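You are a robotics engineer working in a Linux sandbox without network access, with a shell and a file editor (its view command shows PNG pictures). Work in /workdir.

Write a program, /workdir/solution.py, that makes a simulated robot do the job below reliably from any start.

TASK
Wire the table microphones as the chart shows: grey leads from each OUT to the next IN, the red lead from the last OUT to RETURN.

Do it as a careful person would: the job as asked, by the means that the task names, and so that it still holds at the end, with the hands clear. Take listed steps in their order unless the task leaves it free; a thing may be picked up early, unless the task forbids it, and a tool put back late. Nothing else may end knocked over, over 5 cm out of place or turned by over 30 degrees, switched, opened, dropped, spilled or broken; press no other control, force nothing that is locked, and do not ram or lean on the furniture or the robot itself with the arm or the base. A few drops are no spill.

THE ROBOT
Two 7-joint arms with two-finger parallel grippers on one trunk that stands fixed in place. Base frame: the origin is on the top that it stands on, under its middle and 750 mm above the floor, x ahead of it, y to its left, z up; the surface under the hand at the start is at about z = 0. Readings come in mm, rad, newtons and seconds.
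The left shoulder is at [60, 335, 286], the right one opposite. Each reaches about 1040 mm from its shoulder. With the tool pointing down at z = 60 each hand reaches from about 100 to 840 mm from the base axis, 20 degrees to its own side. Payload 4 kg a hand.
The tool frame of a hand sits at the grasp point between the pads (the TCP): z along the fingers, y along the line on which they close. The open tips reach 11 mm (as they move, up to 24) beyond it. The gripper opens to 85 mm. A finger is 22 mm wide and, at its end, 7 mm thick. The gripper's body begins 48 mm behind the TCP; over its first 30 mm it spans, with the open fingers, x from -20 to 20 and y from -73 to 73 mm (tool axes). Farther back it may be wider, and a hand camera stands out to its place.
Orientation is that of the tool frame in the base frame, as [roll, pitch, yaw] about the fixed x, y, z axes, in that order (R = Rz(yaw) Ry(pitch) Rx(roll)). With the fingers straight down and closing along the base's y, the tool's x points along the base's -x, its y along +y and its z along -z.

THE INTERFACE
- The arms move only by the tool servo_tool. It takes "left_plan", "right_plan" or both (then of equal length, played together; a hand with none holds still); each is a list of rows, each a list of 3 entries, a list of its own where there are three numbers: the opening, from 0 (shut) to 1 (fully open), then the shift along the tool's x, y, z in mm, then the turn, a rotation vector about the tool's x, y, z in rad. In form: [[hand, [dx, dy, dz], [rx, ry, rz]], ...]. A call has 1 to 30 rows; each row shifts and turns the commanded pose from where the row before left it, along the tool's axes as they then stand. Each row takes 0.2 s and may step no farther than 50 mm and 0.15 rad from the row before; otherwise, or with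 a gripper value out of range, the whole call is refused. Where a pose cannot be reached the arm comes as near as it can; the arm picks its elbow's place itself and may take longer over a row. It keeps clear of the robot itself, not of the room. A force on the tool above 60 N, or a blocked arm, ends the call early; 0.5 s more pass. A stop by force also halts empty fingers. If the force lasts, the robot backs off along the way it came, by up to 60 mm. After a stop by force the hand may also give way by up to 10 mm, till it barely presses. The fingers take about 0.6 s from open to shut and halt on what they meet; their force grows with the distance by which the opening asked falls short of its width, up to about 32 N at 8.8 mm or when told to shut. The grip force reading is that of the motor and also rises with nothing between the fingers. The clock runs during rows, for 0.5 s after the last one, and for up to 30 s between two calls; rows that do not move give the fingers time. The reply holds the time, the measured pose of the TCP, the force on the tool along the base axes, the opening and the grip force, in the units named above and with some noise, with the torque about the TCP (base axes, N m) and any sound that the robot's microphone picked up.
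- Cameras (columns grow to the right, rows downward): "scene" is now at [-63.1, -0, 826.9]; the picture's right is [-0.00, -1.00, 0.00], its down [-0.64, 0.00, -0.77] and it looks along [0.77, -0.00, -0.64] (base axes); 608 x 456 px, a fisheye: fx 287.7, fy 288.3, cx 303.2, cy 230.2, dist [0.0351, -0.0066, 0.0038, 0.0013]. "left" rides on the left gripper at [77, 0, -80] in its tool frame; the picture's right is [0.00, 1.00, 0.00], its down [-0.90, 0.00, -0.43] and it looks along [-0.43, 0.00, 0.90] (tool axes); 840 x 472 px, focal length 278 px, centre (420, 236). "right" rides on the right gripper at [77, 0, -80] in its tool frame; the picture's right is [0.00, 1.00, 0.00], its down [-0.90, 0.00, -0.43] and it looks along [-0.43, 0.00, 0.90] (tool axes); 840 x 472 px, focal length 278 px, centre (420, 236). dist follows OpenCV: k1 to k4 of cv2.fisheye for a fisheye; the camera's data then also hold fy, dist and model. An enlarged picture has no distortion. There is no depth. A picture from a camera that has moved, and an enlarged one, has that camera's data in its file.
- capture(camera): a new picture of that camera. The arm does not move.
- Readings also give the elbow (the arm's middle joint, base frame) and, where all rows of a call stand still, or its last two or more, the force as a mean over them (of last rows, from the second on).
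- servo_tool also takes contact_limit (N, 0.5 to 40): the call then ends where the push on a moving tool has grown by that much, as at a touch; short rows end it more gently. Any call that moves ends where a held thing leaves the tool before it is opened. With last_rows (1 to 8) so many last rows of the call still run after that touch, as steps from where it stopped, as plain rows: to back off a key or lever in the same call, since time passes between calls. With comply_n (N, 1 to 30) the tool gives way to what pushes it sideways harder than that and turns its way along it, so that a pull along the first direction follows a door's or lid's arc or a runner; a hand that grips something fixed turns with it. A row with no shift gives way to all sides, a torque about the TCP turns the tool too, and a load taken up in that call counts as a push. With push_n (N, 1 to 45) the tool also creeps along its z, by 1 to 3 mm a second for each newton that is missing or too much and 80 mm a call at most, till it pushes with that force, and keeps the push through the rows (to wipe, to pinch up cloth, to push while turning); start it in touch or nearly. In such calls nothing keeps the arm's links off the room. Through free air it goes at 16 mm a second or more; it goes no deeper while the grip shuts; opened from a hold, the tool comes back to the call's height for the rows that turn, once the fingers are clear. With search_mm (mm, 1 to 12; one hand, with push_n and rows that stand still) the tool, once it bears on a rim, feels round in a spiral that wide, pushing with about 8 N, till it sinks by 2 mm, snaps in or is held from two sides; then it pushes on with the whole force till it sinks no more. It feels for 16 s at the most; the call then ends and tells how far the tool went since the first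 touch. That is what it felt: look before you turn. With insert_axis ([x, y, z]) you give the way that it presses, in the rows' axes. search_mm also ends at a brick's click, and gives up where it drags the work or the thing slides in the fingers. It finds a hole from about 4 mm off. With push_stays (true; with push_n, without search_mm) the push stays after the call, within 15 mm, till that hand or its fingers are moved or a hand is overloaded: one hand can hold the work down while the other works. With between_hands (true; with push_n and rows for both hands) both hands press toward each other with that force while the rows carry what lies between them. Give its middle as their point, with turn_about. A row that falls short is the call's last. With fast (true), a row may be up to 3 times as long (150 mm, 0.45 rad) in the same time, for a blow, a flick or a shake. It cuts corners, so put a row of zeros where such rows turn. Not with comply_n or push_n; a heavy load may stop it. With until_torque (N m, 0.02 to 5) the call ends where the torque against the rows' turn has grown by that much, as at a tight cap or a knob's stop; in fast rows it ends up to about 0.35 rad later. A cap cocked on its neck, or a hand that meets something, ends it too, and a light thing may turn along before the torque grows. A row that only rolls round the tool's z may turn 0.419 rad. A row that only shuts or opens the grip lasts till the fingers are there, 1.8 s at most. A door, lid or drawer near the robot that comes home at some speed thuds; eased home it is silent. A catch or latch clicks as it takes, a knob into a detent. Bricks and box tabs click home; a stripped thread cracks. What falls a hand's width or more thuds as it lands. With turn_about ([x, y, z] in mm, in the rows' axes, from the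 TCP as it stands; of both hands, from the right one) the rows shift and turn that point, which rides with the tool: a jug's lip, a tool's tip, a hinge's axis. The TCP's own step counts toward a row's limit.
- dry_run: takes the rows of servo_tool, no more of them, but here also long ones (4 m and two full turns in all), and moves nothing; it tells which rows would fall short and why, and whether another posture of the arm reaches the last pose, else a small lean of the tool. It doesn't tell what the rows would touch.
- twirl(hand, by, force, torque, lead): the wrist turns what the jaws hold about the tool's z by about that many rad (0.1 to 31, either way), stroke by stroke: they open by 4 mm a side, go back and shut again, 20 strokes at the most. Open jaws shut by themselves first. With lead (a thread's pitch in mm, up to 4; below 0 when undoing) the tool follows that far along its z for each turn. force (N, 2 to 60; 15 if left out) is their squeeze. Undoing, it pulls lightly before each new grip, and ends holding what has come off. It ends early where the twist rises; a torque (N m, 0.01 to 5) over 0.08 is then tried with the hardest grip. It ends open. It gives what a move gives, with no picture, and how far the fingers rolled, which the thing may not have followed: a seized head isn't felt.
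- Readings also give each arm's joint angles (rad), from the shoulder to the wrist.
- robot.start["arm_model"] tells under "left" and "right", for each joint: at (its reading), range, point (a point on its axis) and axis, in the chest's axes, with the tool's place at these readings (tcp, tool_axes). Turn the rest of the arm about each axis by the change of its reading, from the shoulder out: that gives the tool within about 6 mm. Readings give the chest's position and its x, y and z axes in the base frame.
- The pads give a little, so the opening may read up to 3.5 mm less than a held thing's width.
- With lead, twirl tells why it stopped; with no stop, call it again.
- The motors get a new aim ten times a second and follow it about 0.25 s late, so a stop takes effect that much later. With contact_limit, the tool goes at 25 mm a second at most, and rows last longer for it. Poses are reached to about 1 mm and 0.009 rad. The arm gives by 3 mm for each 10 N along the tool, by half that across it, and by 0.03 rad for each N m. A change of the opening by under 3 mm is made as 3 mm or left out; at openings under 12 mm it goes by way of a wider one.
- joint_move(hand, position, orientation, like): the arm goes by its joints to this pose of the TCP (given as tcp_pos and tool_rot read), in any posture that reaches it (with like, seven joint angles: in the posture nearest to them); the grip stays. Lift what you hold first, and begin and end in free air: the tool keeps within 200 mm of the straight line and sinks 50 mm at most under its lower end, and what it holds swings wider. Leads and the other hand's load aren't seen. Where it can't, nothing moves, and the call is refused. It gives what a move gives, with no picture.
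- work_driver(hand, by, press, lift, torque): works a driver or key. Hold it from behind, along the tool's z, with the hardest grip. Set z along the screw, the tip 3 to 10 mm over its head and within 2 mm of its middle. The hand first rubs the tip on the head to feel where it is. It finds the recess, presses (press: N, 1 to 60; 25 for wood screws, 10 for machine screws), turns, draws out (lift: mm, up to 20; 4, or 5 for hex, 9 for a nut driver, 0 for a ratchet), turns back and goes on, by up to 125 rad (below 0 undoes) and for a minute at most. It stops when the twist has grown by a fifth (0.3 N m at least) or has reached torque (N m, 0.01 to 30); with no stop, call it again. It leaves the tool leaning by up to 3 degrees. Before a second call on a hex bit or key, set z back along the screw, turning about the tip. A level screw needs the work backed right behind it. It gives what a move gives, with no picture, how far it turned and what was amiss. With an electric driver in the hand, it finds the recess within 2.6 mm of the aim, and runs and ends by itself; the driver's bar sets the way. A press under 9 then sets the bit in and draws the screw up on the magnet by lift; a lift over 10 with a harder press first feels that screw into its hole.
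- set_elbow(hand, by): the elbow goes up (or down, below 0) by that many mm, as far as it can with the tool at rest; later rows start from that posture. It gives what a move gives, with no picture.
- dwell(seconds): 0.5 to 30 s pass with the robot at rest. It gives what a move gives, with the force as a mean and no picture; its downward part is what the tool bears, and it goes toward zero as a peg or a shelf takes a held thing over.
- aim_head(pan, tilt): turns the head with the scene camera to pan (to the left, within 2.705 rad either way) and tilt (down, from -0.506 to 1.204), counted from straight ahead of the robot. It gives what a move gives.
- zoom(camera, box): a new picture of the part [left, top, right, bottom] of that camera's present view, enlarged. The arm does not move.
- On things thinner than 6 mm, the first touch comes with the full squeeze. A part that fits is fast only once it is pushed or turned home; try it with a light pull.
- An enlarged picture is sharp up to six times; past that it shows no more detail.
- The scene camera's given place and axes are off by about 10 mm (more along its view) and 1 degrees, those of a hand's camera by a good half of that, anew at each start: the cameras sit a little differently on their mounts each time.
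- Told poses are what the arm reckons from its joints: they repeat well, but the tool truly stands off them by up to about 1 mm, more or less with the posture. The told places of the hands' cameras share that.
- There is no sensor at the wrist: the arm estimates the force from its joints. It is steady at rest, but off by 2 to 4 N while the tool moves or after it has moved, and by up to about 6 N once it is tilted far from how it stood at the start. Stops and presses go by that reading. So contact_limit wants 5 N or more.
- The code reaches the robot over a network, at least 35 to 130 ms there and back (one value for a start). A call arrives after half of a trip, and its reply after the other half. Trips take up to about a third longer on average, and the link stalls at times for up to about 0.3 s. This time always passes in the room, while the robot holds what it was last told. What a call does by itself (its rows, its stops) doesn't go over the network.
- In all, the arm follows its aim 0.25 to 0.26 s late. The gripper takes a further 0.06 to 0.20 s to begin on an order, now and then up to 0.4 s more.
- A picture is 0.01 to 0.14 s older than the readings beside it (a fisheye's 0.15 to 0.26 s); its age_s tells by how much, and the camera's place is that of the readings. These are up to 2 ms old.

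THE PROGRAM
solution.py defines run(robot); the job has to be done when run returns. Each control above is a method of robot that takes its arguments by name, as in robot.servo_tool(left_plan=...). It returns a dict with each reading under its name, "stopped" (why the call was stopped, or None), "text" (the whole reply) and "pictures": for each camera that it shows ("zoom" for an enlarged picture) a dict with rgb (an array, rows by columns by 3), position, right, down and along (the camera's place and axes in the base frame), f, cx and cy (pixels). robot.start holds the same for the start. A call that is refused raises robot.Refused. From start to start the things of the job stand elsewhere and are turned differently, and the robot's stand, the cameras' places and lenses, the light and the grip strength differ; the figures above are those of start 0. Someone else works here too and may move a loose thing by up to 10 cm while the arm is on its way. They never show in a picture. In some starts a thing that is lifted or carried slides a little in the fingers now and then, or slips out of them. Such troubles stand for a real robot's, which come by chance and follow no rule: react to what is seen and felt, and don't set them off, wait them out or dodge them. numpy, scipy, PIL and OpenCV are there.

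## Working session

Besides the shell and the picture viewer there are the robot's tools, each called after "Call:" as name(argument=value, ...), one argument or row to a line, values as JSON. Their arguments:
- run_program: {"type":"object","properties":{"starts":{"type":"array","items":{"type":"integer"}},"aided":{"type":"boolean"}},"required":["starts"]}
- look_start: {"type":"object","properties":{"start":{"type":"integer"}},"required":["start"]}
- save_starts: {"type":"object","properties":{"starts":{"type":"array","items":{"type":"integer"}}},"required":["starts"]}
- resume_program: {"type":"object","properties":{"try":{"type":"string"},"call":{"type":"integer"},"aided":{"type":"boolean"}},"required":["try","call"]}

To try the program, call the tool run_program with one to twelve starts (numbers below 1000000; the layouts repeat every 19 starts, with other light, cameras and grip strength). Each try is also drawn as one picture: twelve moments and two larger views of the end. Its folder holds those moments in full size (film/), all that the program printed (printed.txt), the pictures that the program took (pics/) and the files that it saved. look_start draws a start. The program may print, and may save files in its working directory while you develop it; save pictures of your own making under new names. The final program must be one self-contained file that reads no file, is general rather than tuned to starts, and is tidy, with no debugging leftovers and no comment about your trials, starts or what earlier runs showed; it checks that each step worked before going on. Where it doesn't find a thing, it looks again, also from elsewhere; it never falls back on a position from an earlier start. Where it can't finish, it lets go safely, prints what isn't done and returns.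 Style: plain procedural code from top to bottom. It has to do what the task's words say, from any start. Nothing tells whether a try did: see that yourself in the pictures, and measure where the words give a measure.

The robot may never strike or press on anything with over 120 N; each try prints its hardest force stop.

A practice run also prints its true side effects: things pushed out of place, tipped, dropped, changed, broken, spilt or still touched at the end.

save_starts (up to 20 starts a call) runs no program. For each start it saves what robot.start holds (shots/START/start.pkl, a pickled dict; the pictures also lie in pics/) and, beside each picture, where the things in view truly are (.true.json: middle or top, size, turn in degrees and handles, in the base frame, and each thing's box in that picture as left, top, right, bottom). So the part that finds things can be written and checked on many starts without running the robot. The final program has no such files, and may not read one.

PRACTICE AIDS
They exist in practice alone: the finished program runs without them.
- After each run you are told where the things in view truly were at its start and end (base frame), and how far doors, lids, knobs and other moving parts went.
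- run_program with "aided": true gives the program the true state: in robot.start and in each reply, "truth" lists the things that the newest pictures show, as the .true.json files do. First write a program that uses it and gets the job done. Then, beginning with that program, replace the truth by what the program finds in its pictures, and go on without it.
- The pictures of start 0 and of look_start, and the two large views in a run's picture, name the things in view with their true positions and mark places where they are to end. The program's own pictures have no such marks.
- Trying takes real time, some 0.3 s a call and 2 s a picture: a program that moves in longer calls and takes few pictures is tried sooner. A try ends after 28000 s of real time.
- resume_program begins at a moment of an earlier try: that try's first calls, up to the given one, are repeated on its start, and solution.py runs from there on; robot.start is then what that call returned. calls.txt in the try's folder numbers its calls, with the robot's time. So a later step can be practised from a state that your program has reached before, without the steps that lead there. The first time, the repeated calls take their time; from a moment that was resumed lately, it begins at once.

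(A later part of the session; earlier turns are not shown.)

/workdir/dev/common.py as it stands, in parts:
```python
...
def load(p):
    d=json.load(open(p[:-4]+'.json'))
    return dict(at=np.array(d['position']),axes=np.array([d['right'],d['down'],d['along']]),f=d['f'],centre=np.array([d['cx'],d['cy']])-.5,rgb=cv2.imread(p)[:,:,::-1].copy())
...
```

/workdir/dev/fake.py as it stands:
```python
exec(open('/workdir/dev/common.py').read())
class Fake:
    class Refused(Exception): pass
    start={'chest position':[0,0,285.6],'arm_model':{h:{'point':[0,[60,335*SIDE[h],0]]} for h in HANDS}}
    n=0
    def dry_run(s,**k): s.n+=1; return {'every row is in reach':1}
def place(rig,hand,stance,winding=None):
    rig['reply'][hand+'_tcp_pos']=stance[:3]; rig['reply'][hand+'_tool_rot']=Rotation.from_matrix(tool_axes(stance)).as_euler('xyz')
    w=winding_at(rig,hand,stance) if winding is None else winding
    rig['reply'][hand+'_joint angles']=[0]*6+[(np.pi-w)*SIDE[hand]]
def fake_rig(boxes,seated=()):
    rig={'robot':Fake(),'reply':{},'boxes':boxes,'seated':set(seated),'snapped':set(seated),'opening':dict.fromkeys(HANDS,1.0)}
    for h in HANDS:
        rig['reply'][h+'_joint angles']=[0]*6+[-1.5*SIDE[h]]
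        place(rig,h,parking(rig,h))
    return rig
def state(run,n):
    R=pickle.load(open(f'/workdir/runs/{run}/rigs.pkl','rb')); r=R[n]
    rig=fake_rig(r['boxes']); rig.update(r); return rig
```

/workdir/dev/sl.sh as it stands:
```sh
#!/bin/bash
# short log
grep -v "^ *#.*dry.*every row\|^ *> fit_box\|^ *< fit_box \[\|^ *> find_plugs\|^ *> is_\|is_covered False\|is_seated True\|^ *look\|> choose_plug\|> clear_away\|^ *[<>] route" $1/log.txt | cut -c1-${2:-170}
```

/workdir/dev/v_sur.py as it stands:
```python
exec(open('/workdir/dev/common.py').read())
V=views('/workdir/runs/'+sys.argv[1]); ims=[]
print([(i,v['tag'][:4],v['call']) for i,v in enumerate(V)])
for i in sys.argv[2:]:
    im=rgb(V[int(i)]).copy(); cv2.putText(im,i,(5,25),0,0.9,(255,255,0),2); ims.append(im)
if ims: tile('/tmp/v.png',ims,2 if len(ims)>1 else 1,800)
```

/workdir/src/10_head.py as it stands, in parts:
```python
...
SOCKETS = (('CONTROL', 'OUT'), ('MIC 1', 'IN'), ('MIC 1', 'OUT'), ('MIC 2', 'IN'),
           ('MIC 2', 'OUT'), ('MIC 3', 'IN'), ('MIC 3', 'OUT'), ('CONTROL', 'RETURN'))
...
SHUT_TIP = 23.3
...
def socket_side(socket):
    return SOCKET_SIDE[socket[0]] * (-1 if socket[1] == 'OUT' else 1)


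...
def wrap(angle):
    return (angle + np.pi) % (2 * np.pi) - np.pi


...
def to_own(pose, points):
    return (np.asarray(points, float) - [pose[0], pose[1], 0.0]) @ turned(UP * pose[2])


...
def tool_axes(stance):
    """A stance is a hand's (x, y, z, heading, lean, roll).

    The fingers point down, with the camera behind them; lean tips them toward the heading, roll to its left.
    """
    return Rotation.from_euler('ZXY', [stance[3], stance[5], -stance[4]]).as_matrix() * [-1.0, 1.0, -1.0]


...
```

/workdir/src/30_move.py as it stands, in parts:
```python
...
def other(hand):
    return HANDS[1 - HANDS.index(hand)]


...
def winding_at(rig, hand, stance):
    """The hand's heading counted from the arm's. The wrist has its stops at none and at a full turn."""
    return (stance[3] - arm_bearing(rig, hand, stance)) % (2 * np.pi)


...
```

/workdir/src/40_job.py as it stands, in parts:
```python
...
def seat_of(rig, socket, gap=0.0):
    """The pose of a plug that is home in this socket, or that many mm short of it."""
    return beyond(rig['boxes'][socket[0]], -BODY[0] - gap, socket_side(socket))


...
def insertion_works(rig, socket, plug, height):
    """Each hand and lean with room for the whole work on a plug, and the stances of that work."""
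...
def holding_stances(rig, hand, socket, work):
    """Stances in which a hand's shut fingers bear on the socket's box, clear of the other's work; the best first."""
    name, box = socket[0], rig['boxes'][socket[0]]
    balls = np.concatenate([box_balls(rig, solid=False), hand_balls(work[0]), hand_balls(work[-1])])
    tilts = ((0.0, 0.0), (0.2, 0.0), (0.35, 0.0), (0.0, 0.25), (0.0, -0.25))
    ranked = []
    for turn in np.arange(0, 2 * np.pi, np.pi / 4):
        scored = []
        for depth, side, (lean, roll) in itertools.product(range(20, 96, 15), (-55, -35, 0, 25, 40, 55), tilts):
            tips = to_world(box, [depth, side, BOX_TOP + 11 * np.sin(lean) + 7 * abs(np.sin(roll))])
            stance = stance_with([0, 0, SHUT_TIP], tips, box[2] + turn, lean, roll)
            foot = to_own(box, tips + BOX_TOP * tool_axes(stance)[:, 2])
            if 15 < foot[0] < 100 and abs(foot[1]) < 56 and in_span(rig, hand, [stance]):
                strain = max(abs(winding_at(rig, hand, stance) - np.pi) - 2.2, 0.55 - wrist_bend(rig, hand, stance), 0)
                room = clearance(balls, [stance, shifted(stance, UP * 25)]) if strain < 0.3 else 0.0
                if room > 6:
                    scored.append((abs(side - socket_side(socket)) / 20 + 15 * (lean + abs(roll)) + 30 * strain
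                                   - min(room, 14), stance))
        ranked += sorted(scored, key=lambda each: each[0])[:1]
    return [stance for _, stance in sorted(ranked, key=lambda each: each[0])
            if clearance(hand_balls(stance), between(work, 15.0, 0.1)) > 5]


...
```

```bash
cd /workdir && python dev/v_sur.py 022_start16 1 16 >/dev/null; cp /tmp/v.png /tmp/v1.png; python dev/v_sur.py 022_start10 | tail -c 700; dev/sl.sh runs/022_start10 150 | awk '/MIC 1,OUT/{n++} n>=1' | grep -v "dry\|hold_down" | head -78
```

```text
 (10, 'pick', 71), (11, 'surv', 85), (12, 'meas', 93), (13, 'pick', 95), (14, 'plug', 100), (15, 'surv', 114), (16, 'meas', 122), (17, 'pick', 124), (18, 'plug', 131), (19, 'surv', 146), (20, 'meas', 154), (21, 'pick', 156), (22, 'plug', 164), (23, 'surv', 175), (24, 'surv', 188), (25, 'meas', 196), (26, 'pick', 198), (27, 'plug', 203), (28, 'surv', 214), (29, 'meas', 222), (30, 'pick', 224), (31, 'plug', 229), (32, 'surv', 240), (33, 'meas', 248), (34, 'pick', 250), (35, 'plug', 255), (36, 'surv', 267), (37, 'surv', 270), (38, 'surv', 273), (39, 'meas', 298), (40, 'surv', 301), (41, 'surv', 304), (42, 'surv', 307), (43, 'meas', 350), (44, 'surv', 353), (45, 'surv', 356), (46, 'surv', 359)]
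> serve (MIC 1,OUT) 0
  #58 R 8 [429.9 -259.2 380.2] F [-1 -0 1] w [0] el [123 -328 702] q7 0.232  
  #60 L 9 [397 104.9 332.1] F [-2 -0 -1] w [85.3] el [130 302 700] q7 -2  
    < find_plugs ([292.8 71.12 4.35],[473.1 85.99 4.52],[208.2 98.6 4.35],[385.4 105.5 4.52])
  < choose_plug ([473.1 85.99 4.52],[478.3 110.2 8.31 477.4 113.1 8.16 ..])
  > plan_insertion (MIC 1,OUT) [473.1 85.99 4.52] 1.8
  < plan_insertion {}
  #65 R 13 [531.6 -101.2 114.5] F [-1 0 1] w [0] el [298 -203 609] q7 -1.3  
    #66 R 10 contact_limit=6 [531.4 -100.5 89.9] F [-1 -0 4] w [0] el [310 -198 598] q7 -1.29 stopped in row 10 (right hand): LIMIT 
    #67 R 5 push_n=24 push_stays=True [531.6 -100.4 89.7] F [-8 -4 25] w [0] el [309 -198 598] q7 -1.29  
  #68 L 10 [489.6 2.7 80.3] F [-2 0 -1] w [85.3] el [315 210 598] q7 -1.79  
  > measure_box left MIC 1
  > pick_plug grey [473.1 85.99 4.52]
    #70 L 6 [475.3 97.7 86.5] F [-2 1 -1] w [25.2] el [308 275 621] q7 -1.57  
    < find_plugs ([472.9 85 4.56])
    #72 L 2 [475.2 96.6 43.9] F [-2 0 -2] w [25.2] el [332 267 600] q7 -1.57  
    #73 L 5 contact_limit=8 [473.9 96.3 27.6] F [-3 0 0] w [25.2] el [342 267 591] q7 -1.55  
    #74 L 2 [474.1 96.2 27.9] F [-3 0 0] w [25.2] el [342 267 592] q7 -1.55  
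    #75 L 2 [475 96.3 28.2] F [-3 0 -1] w [25.2] el [343 267 591] q7 -1.55  
    #76 L 2 [475.3 97.1 27.4] F [-2 0 -1] w [25.2] el [343 264 590] q7 -1.56  
    #77 L 2 [474.2 96.4 27.3] F [-2 2 -2] w [25.2] el [343 267 591] q7 -1.55  
    #78 L 2 [474.2 96.4 27.4] F [-2 1 -2] w [14.8] el [342 267 591] q7 -1.55  
  < pick_plug ([472.9 85 4.56],2.39)
  #79 L 15 [455.9 -0.6 71.3] F [-2 -0 -2] w [0] el [305 207 605] q7 -1.81 stopped in row 12 (left hand): the held thing left the tool 
< serve MISS the plug slipped out of the fingers
  #80 R 3 [531.3 -100.4 110.6] F [-0 -1 1] w [0] el [301 -202 606] q7 -1.29  
STATE at call 80
> serve (MIC 1,OUT) 0
  #82 R 9 [429.9 -261.4 379.1] F [-1 1 0] w [0] el [120 -314 702] q7 -1.24  
  #84 L 9 [394.9 103.6 332.4] F [-2 -1 -0] w [84.8] el [127 300 700] q7 -2.01  
    < find_plugs ([293.1 72.17 4.35],[461.4 23.63 4.52],[208.6 99.44 4.35],[377.6 102.9 4])
  < choose_plug ([461.4 23.63 4.52],[466.7 50.12 7.61 467.2 53.06 7.66 ..])
  > plan_insertion (MIC 1,OUT) [461.4 23.63 4.52] 1.8
  < plan_insertion {}
  #89 R 9 [531.7 -100.6 114.5] F [0 1 2] w [0] el [299 -203 608] q7 -1.3  
    #90 R 10 contact_limit=6 [530.9 -101.6 89.9] F [-1 0 3] w [0] el [308 -196 599] q7 -1.29 stopped in row 10 (right hand): LIMIT 
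    #91 R 5 push_n=24 push_stays=True [531 -101.6 89.7] F [-7 -4 24] w [0] el [308 -197 599] q7 -1.29  
  #92 L 10 [488.2 1 79.7] F [-2 -0 -1] w [84.8] el [313 205 598] q7 -1.77  
  > measure_box left MIC 1
  > pick_plug grey [461.4 23.63 4.52]
    #94 L 4 [463.6 35.4 86.8] F [-2 0 -2] w [25.2] el [301 232 617] q7 -1.66  
    < find_plugs ([459.1 22.04 4.44])
    #96 L 2 [462.4 33.6 44.8] F [-2 0 -1] w [25.2] el [329 224 592] q7 -1.57  
    #97 L 5 contact_limit=8 [462.7 33.5 26.7] F [-2 0 -0] w [25.2] el [337 218 582] q7 -1.57  
    #98 L 2 [462.9 33.3 27.3] F [-2 0 0] w [15.1] el [337 218 582] q7 -1.57  
  < pick_plug ([459.1 22.04 4.44],2.29)
  #99 L 11 [455.1 -1.2 50.9] F [-3 -1 0] w [15.1] el [312 199 596] q7 -1.77  
  > push_home left (MIC 1,OUT) 0.25 2.29
    #101 L 5 [453.5 -14 50.9] F [-3 1 -1] w [15.1] el [310 190 594] q7 -1.79  
    #102 L 22 contact_limit=20 [450.4 -35.1 50.5] F [-3 -3 -2] w [15.1] el [306 174 589] q7 -1.83 stopped in row 22 (left hand): LIMIT 
    #103 L 8 contact_limit=27 [450.5 -35.3 50.7] F [-6 16 6] w [15.1] el [305 171 589] q7 -1.84  
  < push_home False
< serve MISS the plug did not snap in
  #104 L 7 [456 -5.9 49.5] F [-2 -1 -2] w [14.8] el [314 198 594] q7 -1.75  
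  #105 L 7 [462.2 34.1 38.5] F [-2 -0 -1] w [15.1] el [330 222 590] q7 -1.56  
  #106 L 3 contact_limit=6 [462 33.2 27.6] F [-2 -1 -2] w [15.1] el [337 219 583] q7 -1.55  
  #107 L 2 [462.3 32.4 27.9] F [-3 -1 -2] w [26.8] el [338 219 582] q7 -1.55  
  #108 L 4 [464.3 43.3 82.8] F [-1 0 -2] w [26.8] el [306 235 614] q7 -1.57  
  #109 R 3 [531.2 -101.8 109] F [-1 1 -0] w [0] el [300 -200 606] q7 -1.29  
STATE at call 109
> serve (MIC 1,OUT) 1
  #111 R 9 [430 -258.4 379] F [-1 0 2] w [0] el [121 -313 702] q7 -1.24  
  #113 L 8 [485.9 103.4 332.9] F [-3 -1 -0] w [85.3] el [198 271 679] q7 -1.91  
    < find_plugs ([461.8 22.04 4.35],[293.6 72.05 4.35],[209.2 100.6 4.35])
  < choose_plug ([461.8 22.04 4.35],[469.5 49.24 7.49 470.6 52.04 7.49 ..])
  > plan_insertion (MIC 1,OUT) [461.8 22.04 4.35] 1.8
  < plan_insertion {}
  #118 R 9 [531.2 -101.6 115.7] F [-1 0 1] w [0] el [296 -202 609] q7 -1.3  
    #119 R 10 contact_limit=6 [530.8 -101 89.8] F [-1 1 3] w [0] el [308 -197 599] q7 -1.28 stopped in row 10 (right hand): LIMIT 
    #120 R 5 push_n=24 push_stays=True [530.9 -101 89.7] F [-8 -3 24] w [0] el [307 -197 599] q7 -1.28  
  #121 L 10 [488.5 2 79.8] F [-2 -0 -0] w [85.3] el [310 202 599] q7 -1.74  
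  > measure_box left MIC 1
  > pick_plug grey [461.8 22.04 4.35]
    #123 L 5 [466.2 32.2 86.7] F [-3 -1 -1] w [25.2] el [309 229 609] q7 -1.52  
    < find_plugs ([460.5 21.47 4.39])
    #125 L 2 [463.3 33.3 45.1] F [-2 -1 -1] w [25.2] el [330 222 590] q7 -1.51  
    #126 L 5 contact_limit=8 [464.9 32.5 26.2] F [-3 0 -1] w [25.2] el [339 217 580] q7 -1.49  
    #127 L 2 [464.1 32.2 26.7] F [-2 1 -2] w [25.2] el [339 217 580] q7 -1.49  
```

View /tmp/v1.png

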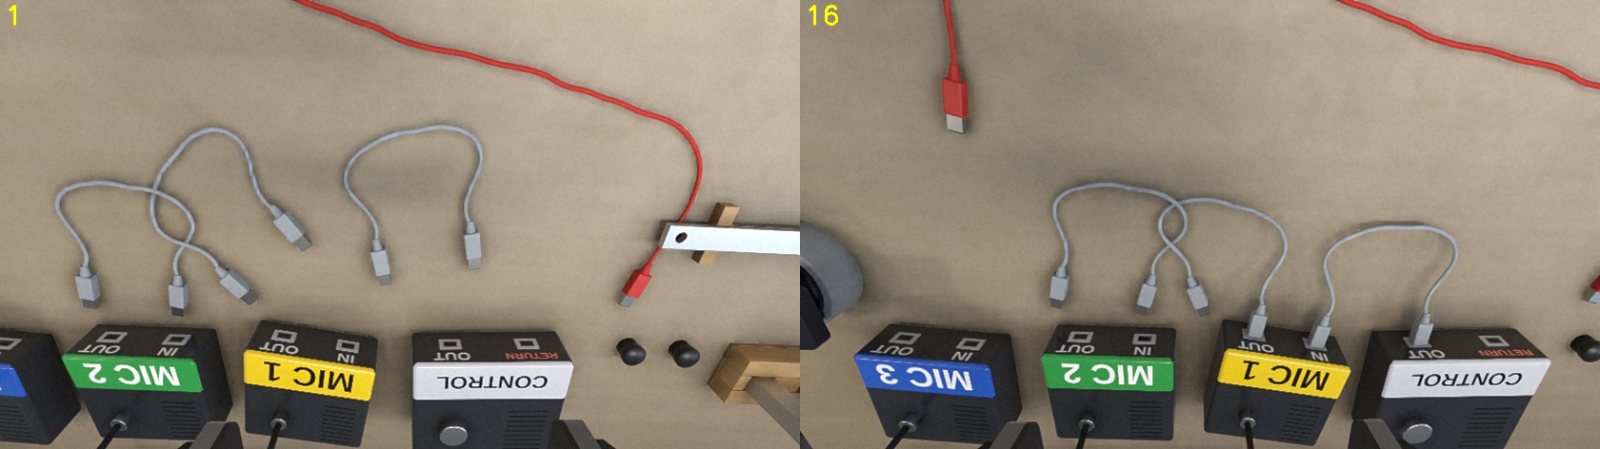

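```bash
cd /workdir && python dev/v_sur.py 022_start10 14 18 22 27 36 40 >/dev/null; dev/sl.sh runs/022_start10 150 | awk '/MIC 1,OUT/{n++} n>=1' | grep -v "dry\|hold_down" | sed -n '79,125p' | grep -A5 "push_home left"; dev/sl.sh runs/022_start10 150 | awk '/MIC 3,OUT/{n++} n>=1' | grep -v "^ *#\|STATE" | head -30
```

```text
  > push_home left (MIC 1,OUT) 0.25 1.39
    #132 L 5 [451.1 -18.4 50.3] F [-2 1 -0] w [15.1] el [304 180 594] q7 -1.82  
    #133 L 2 [450.8 -18.1 50.4] F [-2 1 -1] w [15.1] el [303 183 596] q7 -1.82  
    #134 L 22 contact_limit=20 [447.6 -41.8 48.4] F [-7 16 3] w [14.8] el [298 161 589] q7 -1.88  
    #135 L 7 contact_limit=27 [447 -45.9 48.6] F [-8 22 7] w [15.1] el [296 156 588] q7 -1.9  
  < push_home False
--
  > push_home left (MIC 1,OUT) 0.25 2.39
    #165 L 5 [448.4 -22.5 50.9] F [-3 0 -1] w [15.1] el [298 176 597] q7 -1.87  
    #166 L 2 [448.4 -22.4 50.9] F [-3 -0 -1] w [15.1] el [298 176 597] q7 -1.87  
    #167 L 22 contact_limit=20 [447.7 -45 50.9] F [-2 1 0] w [14.8] el [296 162 591] q7 -1.92 stopped in row 22 (left hand): LIMIT snap
  < push_home True
  #168 L 2 [447.8 -45 51.1] F [-2 -2 -0] w [26.8] el [297 163 591] q7 -1.91  
> serve (MIC 3,OUT) 0
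    < find_plugs ()
  < choose_plug MISS no loose red plug is in sight
< serve MISS no loose red plug is in sight
> serve (MIC 3,OUT) 0
    < find_plugs ()
  < choose_plug MISS no loose red plug is in sight
< serve MISS no loose red plug is in sight
> serve (MIC 3,OUT) 1
    < find_plugs ([160.3 -1.73 4.86])
  < choose_plug ([160.3 -1.73 4.86],[158.3 22.97 8 157.9 25.94 8 ..])
  > plan_insertion (MIC 3,OUT) [160.3 -1.73 4.86] 4.6
  < plan_insertion None
  > plan_insertion (MIC 3,OUT) [94.52 -13.16 -1.5] 4.6
  < plan_insertion None
  > make_room (MIC 3,OUT)
    > measure_box left MIC 3
> serve (MIC 3,OUT) 0
    < find_plugs ()
  < choose_plug MISS no loose red plug is in sight
< serve MISS no loose red plug is in sight
> serve (MIC 3,OUT) 0
    < find_plugs ()
  < choose_plug MISS no loose red plug is in sight
< serve MISS no loose red plug is in sight
> serve (MIC 3,OUT) 1
    < find_plugs ([159.6 -1.43 4.7])
  < choose_plug ([159.6 -1.43 4.7],[157.8 23.57 7.85 157.8 26.57 7.85 ..])
  > plan_insertion (MIC 3,OUT) [159.6 -1.43 4.7] 4.6
  < plan_insertion None
```

View /tmp/v.png

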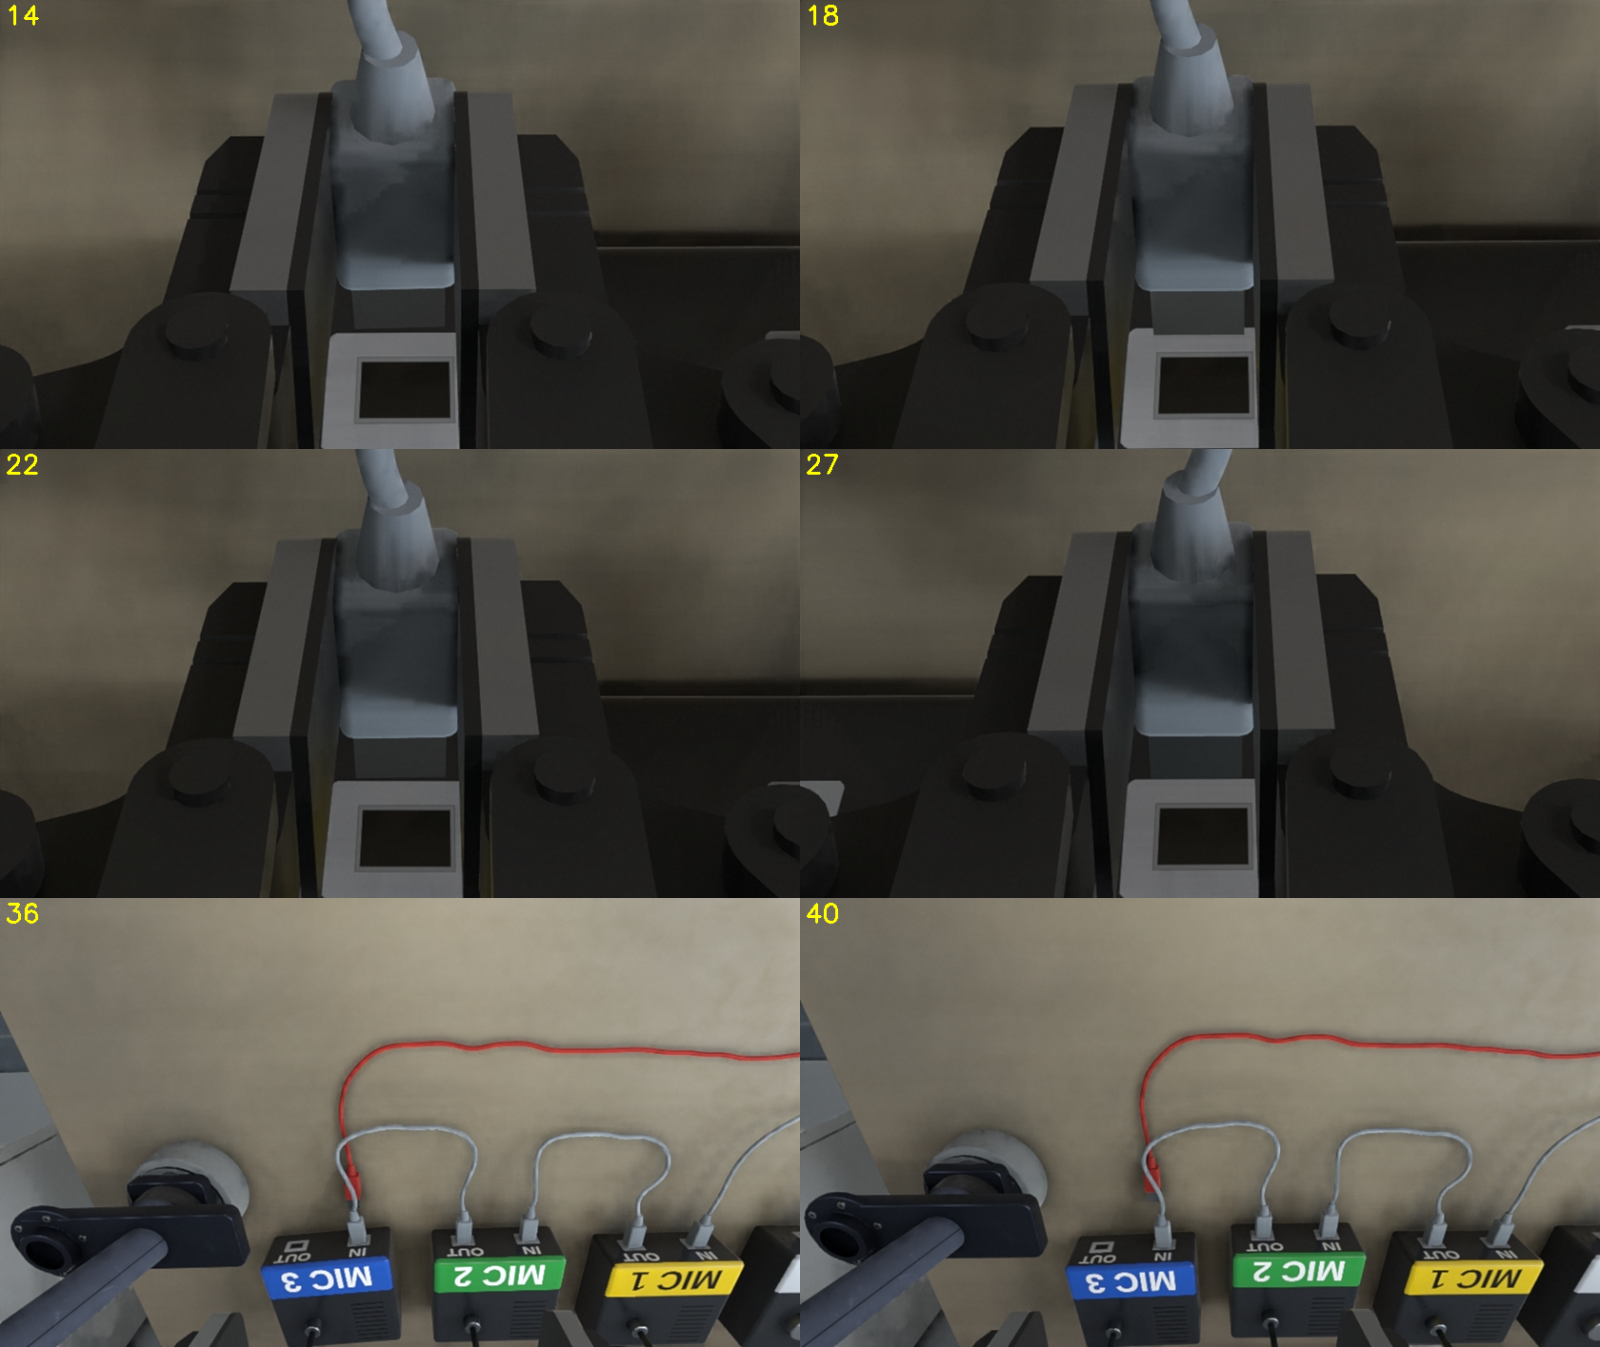

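```bash
cd /workdir && dev/sl.sh runs/022_start10 260 | awk '/MIC 3,OUT/{n++} n>=1' | sed -n '9,200p' | grep -v "STATE\|find_pl\|serve\|choose" | sed 's/hand would fall short//' | cut -c1-215 | awk '/dry/{c++; if(c>3) next} !/dry/{c=0} {print}' | head -60; python - <<'EOF'
import pickle,numpy as np
np.set_printoptions(precision=2,suppress=True)
R=pickle.load(open('/workdir/runs/022_start10/rigs.pkl','rb'))
for n,r in R.items(): print(n,r['boxes']['MIC 3'],end='; ')
EOF
```

```text
  #269 L 3 [210 107.6 332.2] F [-2 0 -1] w [85.3] el [20 398 699] q7 -2.4  
  #272 L 5 [300.6 106.4 331.8] F [-2 -0 -0] w [85.3] el [60 339 707] q7 -2.15  
  > plan_insertion (MIC 3,OUT) [160.3 -1.73 4.86] 4.6
  < plan_insertion None
  > plan_insertion (MIC 3,OUT) [94.52 -13.16 -1.5] 4.6
      #274 dry 7 left : row 3, 6, 7 (row 3: the arm would meet the robot's body; short by 43.0 mm and 0.0 rad; no clear posture reaches the last pose from here; it does with the tool turned by [-0
      #275 dry 8 left : row 4, 7, 8 (row 4: the arm would meet the robot's body; short by 43.0 mm and 0.0 rad; no clear posture reaches the last pose from here; it does with the tool turned by [-0
      #276 dry 8 left : row 4, 7, 8 (row 4: the arm would meet the robot's body; short by 44.0 mm and 0.0 rad; no clear posture reaches the last pose from here; it does with the tool turned by [-0
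  < plan_insertion None
  > make_room (MIC 3,OUT)
    #293 L 8 [118.4 -29.3 90.6] F [-2 0 -2] w [0] el [80 170 674] q7 -2.77  
    #294 L 7 contact_limit=8 [118.3 -29.5 35.7] F [-2 -1 0] w [0] el [103 112 643] q7 -2.63  
    #295 L 18 contact_limit=25 [134.8 -42.9 35.6] F [-2 -0 -2] w [0] el [113 109 640] q7 -2.6  
    #296 L 4 [135 -42.4 91.1] F [-1 1 -1] w [0] el [80 161 671] q7 -2.65  
    #297 L 4 [141.1 -11.6 79.6] F [-2 1 0] w [85.3] el [103 168 672] q7 -2.5  
    > measure_box left MIC 3
  #300 L 9 [208.9 101.4 332.3] F [-3 1 -0] w [84.8] el [42 406 699] q7 -2.52  
  #303 L 3 [208.9 101.3 332.3] F [-3 1 -0] w [84.8] el [42 406 699] q7 -2.52  
  #306 L 4 [298.1 99.7 332.6] F [-4 -0 -1] w [84.8] el [62 341 707] q7 -2.19  
  > plan_insertion (MIC 3,OUT) [159.6 -1.43 4.7] 4.6
      #308 dry 7 left : row 6, 7 (row 6: the arm would meet the robot's body; short by 11.0 mm and 0.0 rad; another posture of the arm reaches the last pose)
      #309 dry 8 left : row 7, 8 (row 7: the arm would meet the robot's body; short by 11.0 mm and 0.0 rad; another posture of the arm reaches the last pose)
      #310 dry 8 left : row 7, 8 (row 7: the arm would meet the robot's body; short by 11.0 mm and 0.0 rad; another posture of the arm reaches the last pose)
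  < plan_insertion None
  > plan_insertion (MIC 3,OUT) [100.9 -25.38 -1.53] 4.6
      #326 dry 7 left : row 3, 6, 7 (row 3: the arm would meet the robot's body; short by 34.0 mm and 0.0 rad; another posture of the arm reaches the last pose)
      #327 dry 8 left : row 4, 7, 8 (row 4: the arm would meet the robot's body; short by 34.0 mm and 0.0 rad; another posture of the arm reaches the last pose)
      #328 dry 8 left : row 4, 7, 8 (row 4: the arm would meet the robot's body; short by 34.0 mm and 0.0 rad; another posture of the arm reaches the last pose)
  < plan_insertion None
  > make_room (MIC 3,OUT)
    #345 L 8 [123.2 -41.5 90.4] F [-2 -1 1] w [0] el [74 161 671] q7 -2.63  
    #346 L 7 contact_limit=8 [124.3 -42.7 36.3] F [-1 -1 -2] w [0] el [107 108 641] q7 -2.54  
    #347 L 18 contact_limit=25 [140.3 -57.1 36.3] F [-2 -0 -0] w [0] el [114 104 637] q7 -2.51  
    #348 L 4 [140.2 -56.4 91.6] F [-2 -0 -2] w [0] el [81 153 667] q7 -2.57  
    #349 L 4 [147.7 -25.2 79.9] F [-2 -2 1] w [85.3] el [103 160 668] q7 -2.43  
    > measure_box left MIC 3
  #352 L 9 [207.8 93.1 332.1] F [-1 0 -1] w [85.3] el [43 400 700] q7 -2.56  
  #355 L 3 [206.7 93.1 332] F [-2 -0 -1] w [85.3] el [43 400 700] q7 -2.55  
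  #358 L 4 [296 94.8 332] F [-3 1 -1] w [85.3] el [62 341 707] q7 -2.22  
#361 L 5 [429.7 260.8 380.6] F [-2 0 0] w [85.3] el [116 277 700] q7 -1.98  
4 [121.4  -53.01  -1.54]; 31 [121.4  -53.01  -1.54]; 56 [121.4  -53.01  -1.54]; 80 [131.43 -55.57  -1.5 ]; 109 [131.87 -54.44  -1.5 ]; 141 [131.87 -54.44  -1.5 ]; 170 [131.87 -54.44  -1.5 ]; 185 [131.08 -54.21  -1.5 ]; 209 [131.44 -53.85  -1.5 ]; 235 [131.77 -53.94  -1.5 ]; 260 [130.51 -53.69  -1.5 ]; 267 [130.51 -53.69  -1.5 ]; 270 [130.51 -53.69  -1.5 ]; 298 [135.62 -67.02  -1.53]; 301 [135.62 -67.02  -1.53]; 304 [135.62 -67.02  -1.53]; 350 [141.52 -81.6   -1.57]; 353 [141.52 -81.6   -1.57]; 356 [141.52 -81.6   -1.57]; 
```

```bash
cd /workdir && python - <<'EOF'
p='src/40_job.py'; s=open(p).read()
def rep(a,b):
    global s
    assert s.count(a)==1,(s.count(a),a)
    s=s.replace(a,b)
rep('''range(20, 96, 15), (-55, -35, 0, 25, 40, 55), tilts)''','''range(20, 96, 15), range(-54, 55, 18), tilts)''')
rep('''abs(side - socket_side(socket)) / 20 + 15 * (lean + abs(roll)) + 30 * strain
                                   - min(room, 14), stance))''','''abs(side - socket_side(socket)) / 8 + 10 * (lean + abs(roll)) + 30 * strain
                                   - min(room, 12), stance))''')
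open(p,'w').write(s)
EOF
cat > dev/k6.py <<'EOF'
exec(open('/workdir/dev/fake.py').read())
import time
for run in sys.argv[1:]:
    R=pickle.load(open(f'/workdir/runs/{run}/rigs.pkl','rb')); rig=state(run,max(R)); print(run)
    for k,sock in enumerate(SOCKETS):
        rig['seated']=set(SOCKETS[:k]); t=time.time()
        for hand,lean,work in insertion_works(rig,sock,seat_of(rig,sock,55),1.8):
            H=holding_stances(rig,other(hand),sock,work)
            if H:
                box=rig['boxes'][sock[0]]
                print(' ',sock,hand,lean,' | '.join('d%.0f s%.0f t%.1f l%.2f r%.2f w%.1f'%(*to_own(box,h[:3]+SHUT_TIP*tool_axes(h)[:,2])[:2],wrap(h[3]-box[2]),h[4],h[5],winding_at(rig,other(hand),h)) for h in H[:2]),len(H),'%.1fs'%(time.time()-t)); break
        else: print(' ',sock,'none')
EOF
python dev/k6.py 022_start10 022_start6 022_start11
```

```text
022_start10
  ('CONTROL', 'OUT') left 0.25 d50 s-36 t-3.1 l0.20 r0.00 w1.3 | d95 s0 t-1.6 l0.00 r0.00 w2.8 6 0.8s
  ('MIC 1', 'IN') left 0.25 d95 s36 t-1.6 l0.20 r0.00 w2.8 | d95 s54 t-0.8 l0.00 r0.00 w3.5 7 1.0s
  ('MIC 1', 'OUT') left 0.25 d65 s18 t-1.6 l0.35 r0.00 w2.8 | d80 s36 t-0.8 l0.20 r0.00 w3.5 6 1.0s
  ('MIC 2', 'IN') left 0.25 d95 s54 t-0.8 l0.00 r0.00 w3.4 | d95 s54 t0.8 l0.00 r0.00 w4.9 5 1.0s
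  ('MIC 2', 'OUT') left 0.25 d80 s36 t-0.8 l0.20 r0.00 w3.3 | d35 s54 t-2.4 l0.00 r0.00 w1.7 7 1.0s
  ('MIC 3', 'IN') left 0.25 d80 s54 t0.8 l0.00 r0.00 w4.6 | d80 s54 t-0.8 l0.00 r0.00 w3.0 4 0.7s
  ('MIC 3', 'OUT') left 0.25 d80 s36 t-0.8 l0.20 r0.00 w3.0 | d80 s36 t1.6 l0.00 r-0.25 w5.1 5 0.7s
  ('CONTROL', 'RETURN') left 0.25 d80 s36 t0.8 l0.00 r0.00 w5.2 | d80 s36 t-3.1 l0.00 r0.00 w1.3 6 0.8s
022_start6
  ('CONTROL', 'OUT') left 0.25 d50 s-36 t-3.1 l0.20 r0.00 w1.4 | d95 s0 t-1.6 l0.00 r0.00 w2.9 7 0.9s
  ('MIC 1', 'IN') left 0.25 d95 s36 t-1.6 l0.20 r0.00 w2.8 | d95 s54 t-0.8 l0.00 r0.00 w3.5 7 1.1s
  ('MIC 1', 'OUT') left 0.25 d65 s18 t-1.6 l0.35 r0.00 w2.7 | d80 s36 t-0.8 l0.20 r0.00 w3.4 6 1.1s
  ('MIC 2', 'IN') left 0.25 d95 s54 t0.8 l0.00 r0.00 w5.0 | d95 s36 t-0.8 l0.00 r-0.25 w3.6 5 1.0s
  ('MIC 2', 'OUT') left 0.25 d65 s18 t-1.6 l0.35 r0.00 w2.7 | d80 s36 t-0.8 l0.20 r0.00 w3.3 7 1.0s
  ('MIC 3', 'IN') left 0.25 d80 s36 t-0.8 l0.00 r-0.25 w3.2 | d80 s54 t0.8 l0.00 r0.00 w4.5 6 0.8s
  ('MIC 3', 'OUT') left 0.1 d80 s54 t-0.8 l0.20 r0.00 w3.0 | d35 s54 t-1.6 l0.20 r0.00 w2.3 5 0.8s
  ('CONTROL', 'RETURN') left 0.25 d80 s36 t0.8 l0.00 r0.00 w5.3 | d80 s36 t-3.1 l0.00 r0.00 w1.4 7 0.9s
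022_start11
  ('CONTROL', 'OUT') right 0.25 d50 s-36 t-3.1 l0.20 r0.00 w3.5 | d95 s0 t1.6 l0.00 r0.00 w1.8 7 1.0s
  ('MIC 1', 'IN') left 0.25 d95 s36 t-1.6 l0.20 r0.00 w3.9 | d95 s54 t-0.8 l0.00 r0.00 w4.7 7 1.1s
  ('MIC 1', 'OUT') right 0.25 d65 s18 t-1.6 l0.35 r0.00 w5.1 | d35 s54 t-2.4 l0.00 r0.00 w4.5 6 1.1s
  ('MIC 2', 'IN') left 0.25 d95 s54 t-0.8 l0.00 r0.00 w4.9 | d35 s-36 t-3.1 l0.00 r-0.25 w2.8 4 1.1s
  ('MIC 2', 'OUT') right 0.25 d95 s54 t0.8 l0.00 r0.00 w1.5 | d50 s54 t1.6 l0.00 r0.00 w2.3 6 1.1s
  ('MIC 3', 'IN') left 0.25 d95 s54 t-0.8 l0.00 r0.00 w5.2 | d80 s36 t-3.1 l0.00 r0.25 w2.7 5 1.8s
  ('MIC 3', 'OUT') right 0.1 d50 s36 t-3.1 l0.00 r0.25 w4.0 | d50 s54 t2.4 l0.00 r0.25 w3.1 5 0.4s
  ('CONTROL', 'RETURN') left 0.1 d80 s36 t2.4 l0.20 r0.00 w1.5 | d95 s36 t-3.1 l0.00 r-0.25 w2.3 5 0.7s
```

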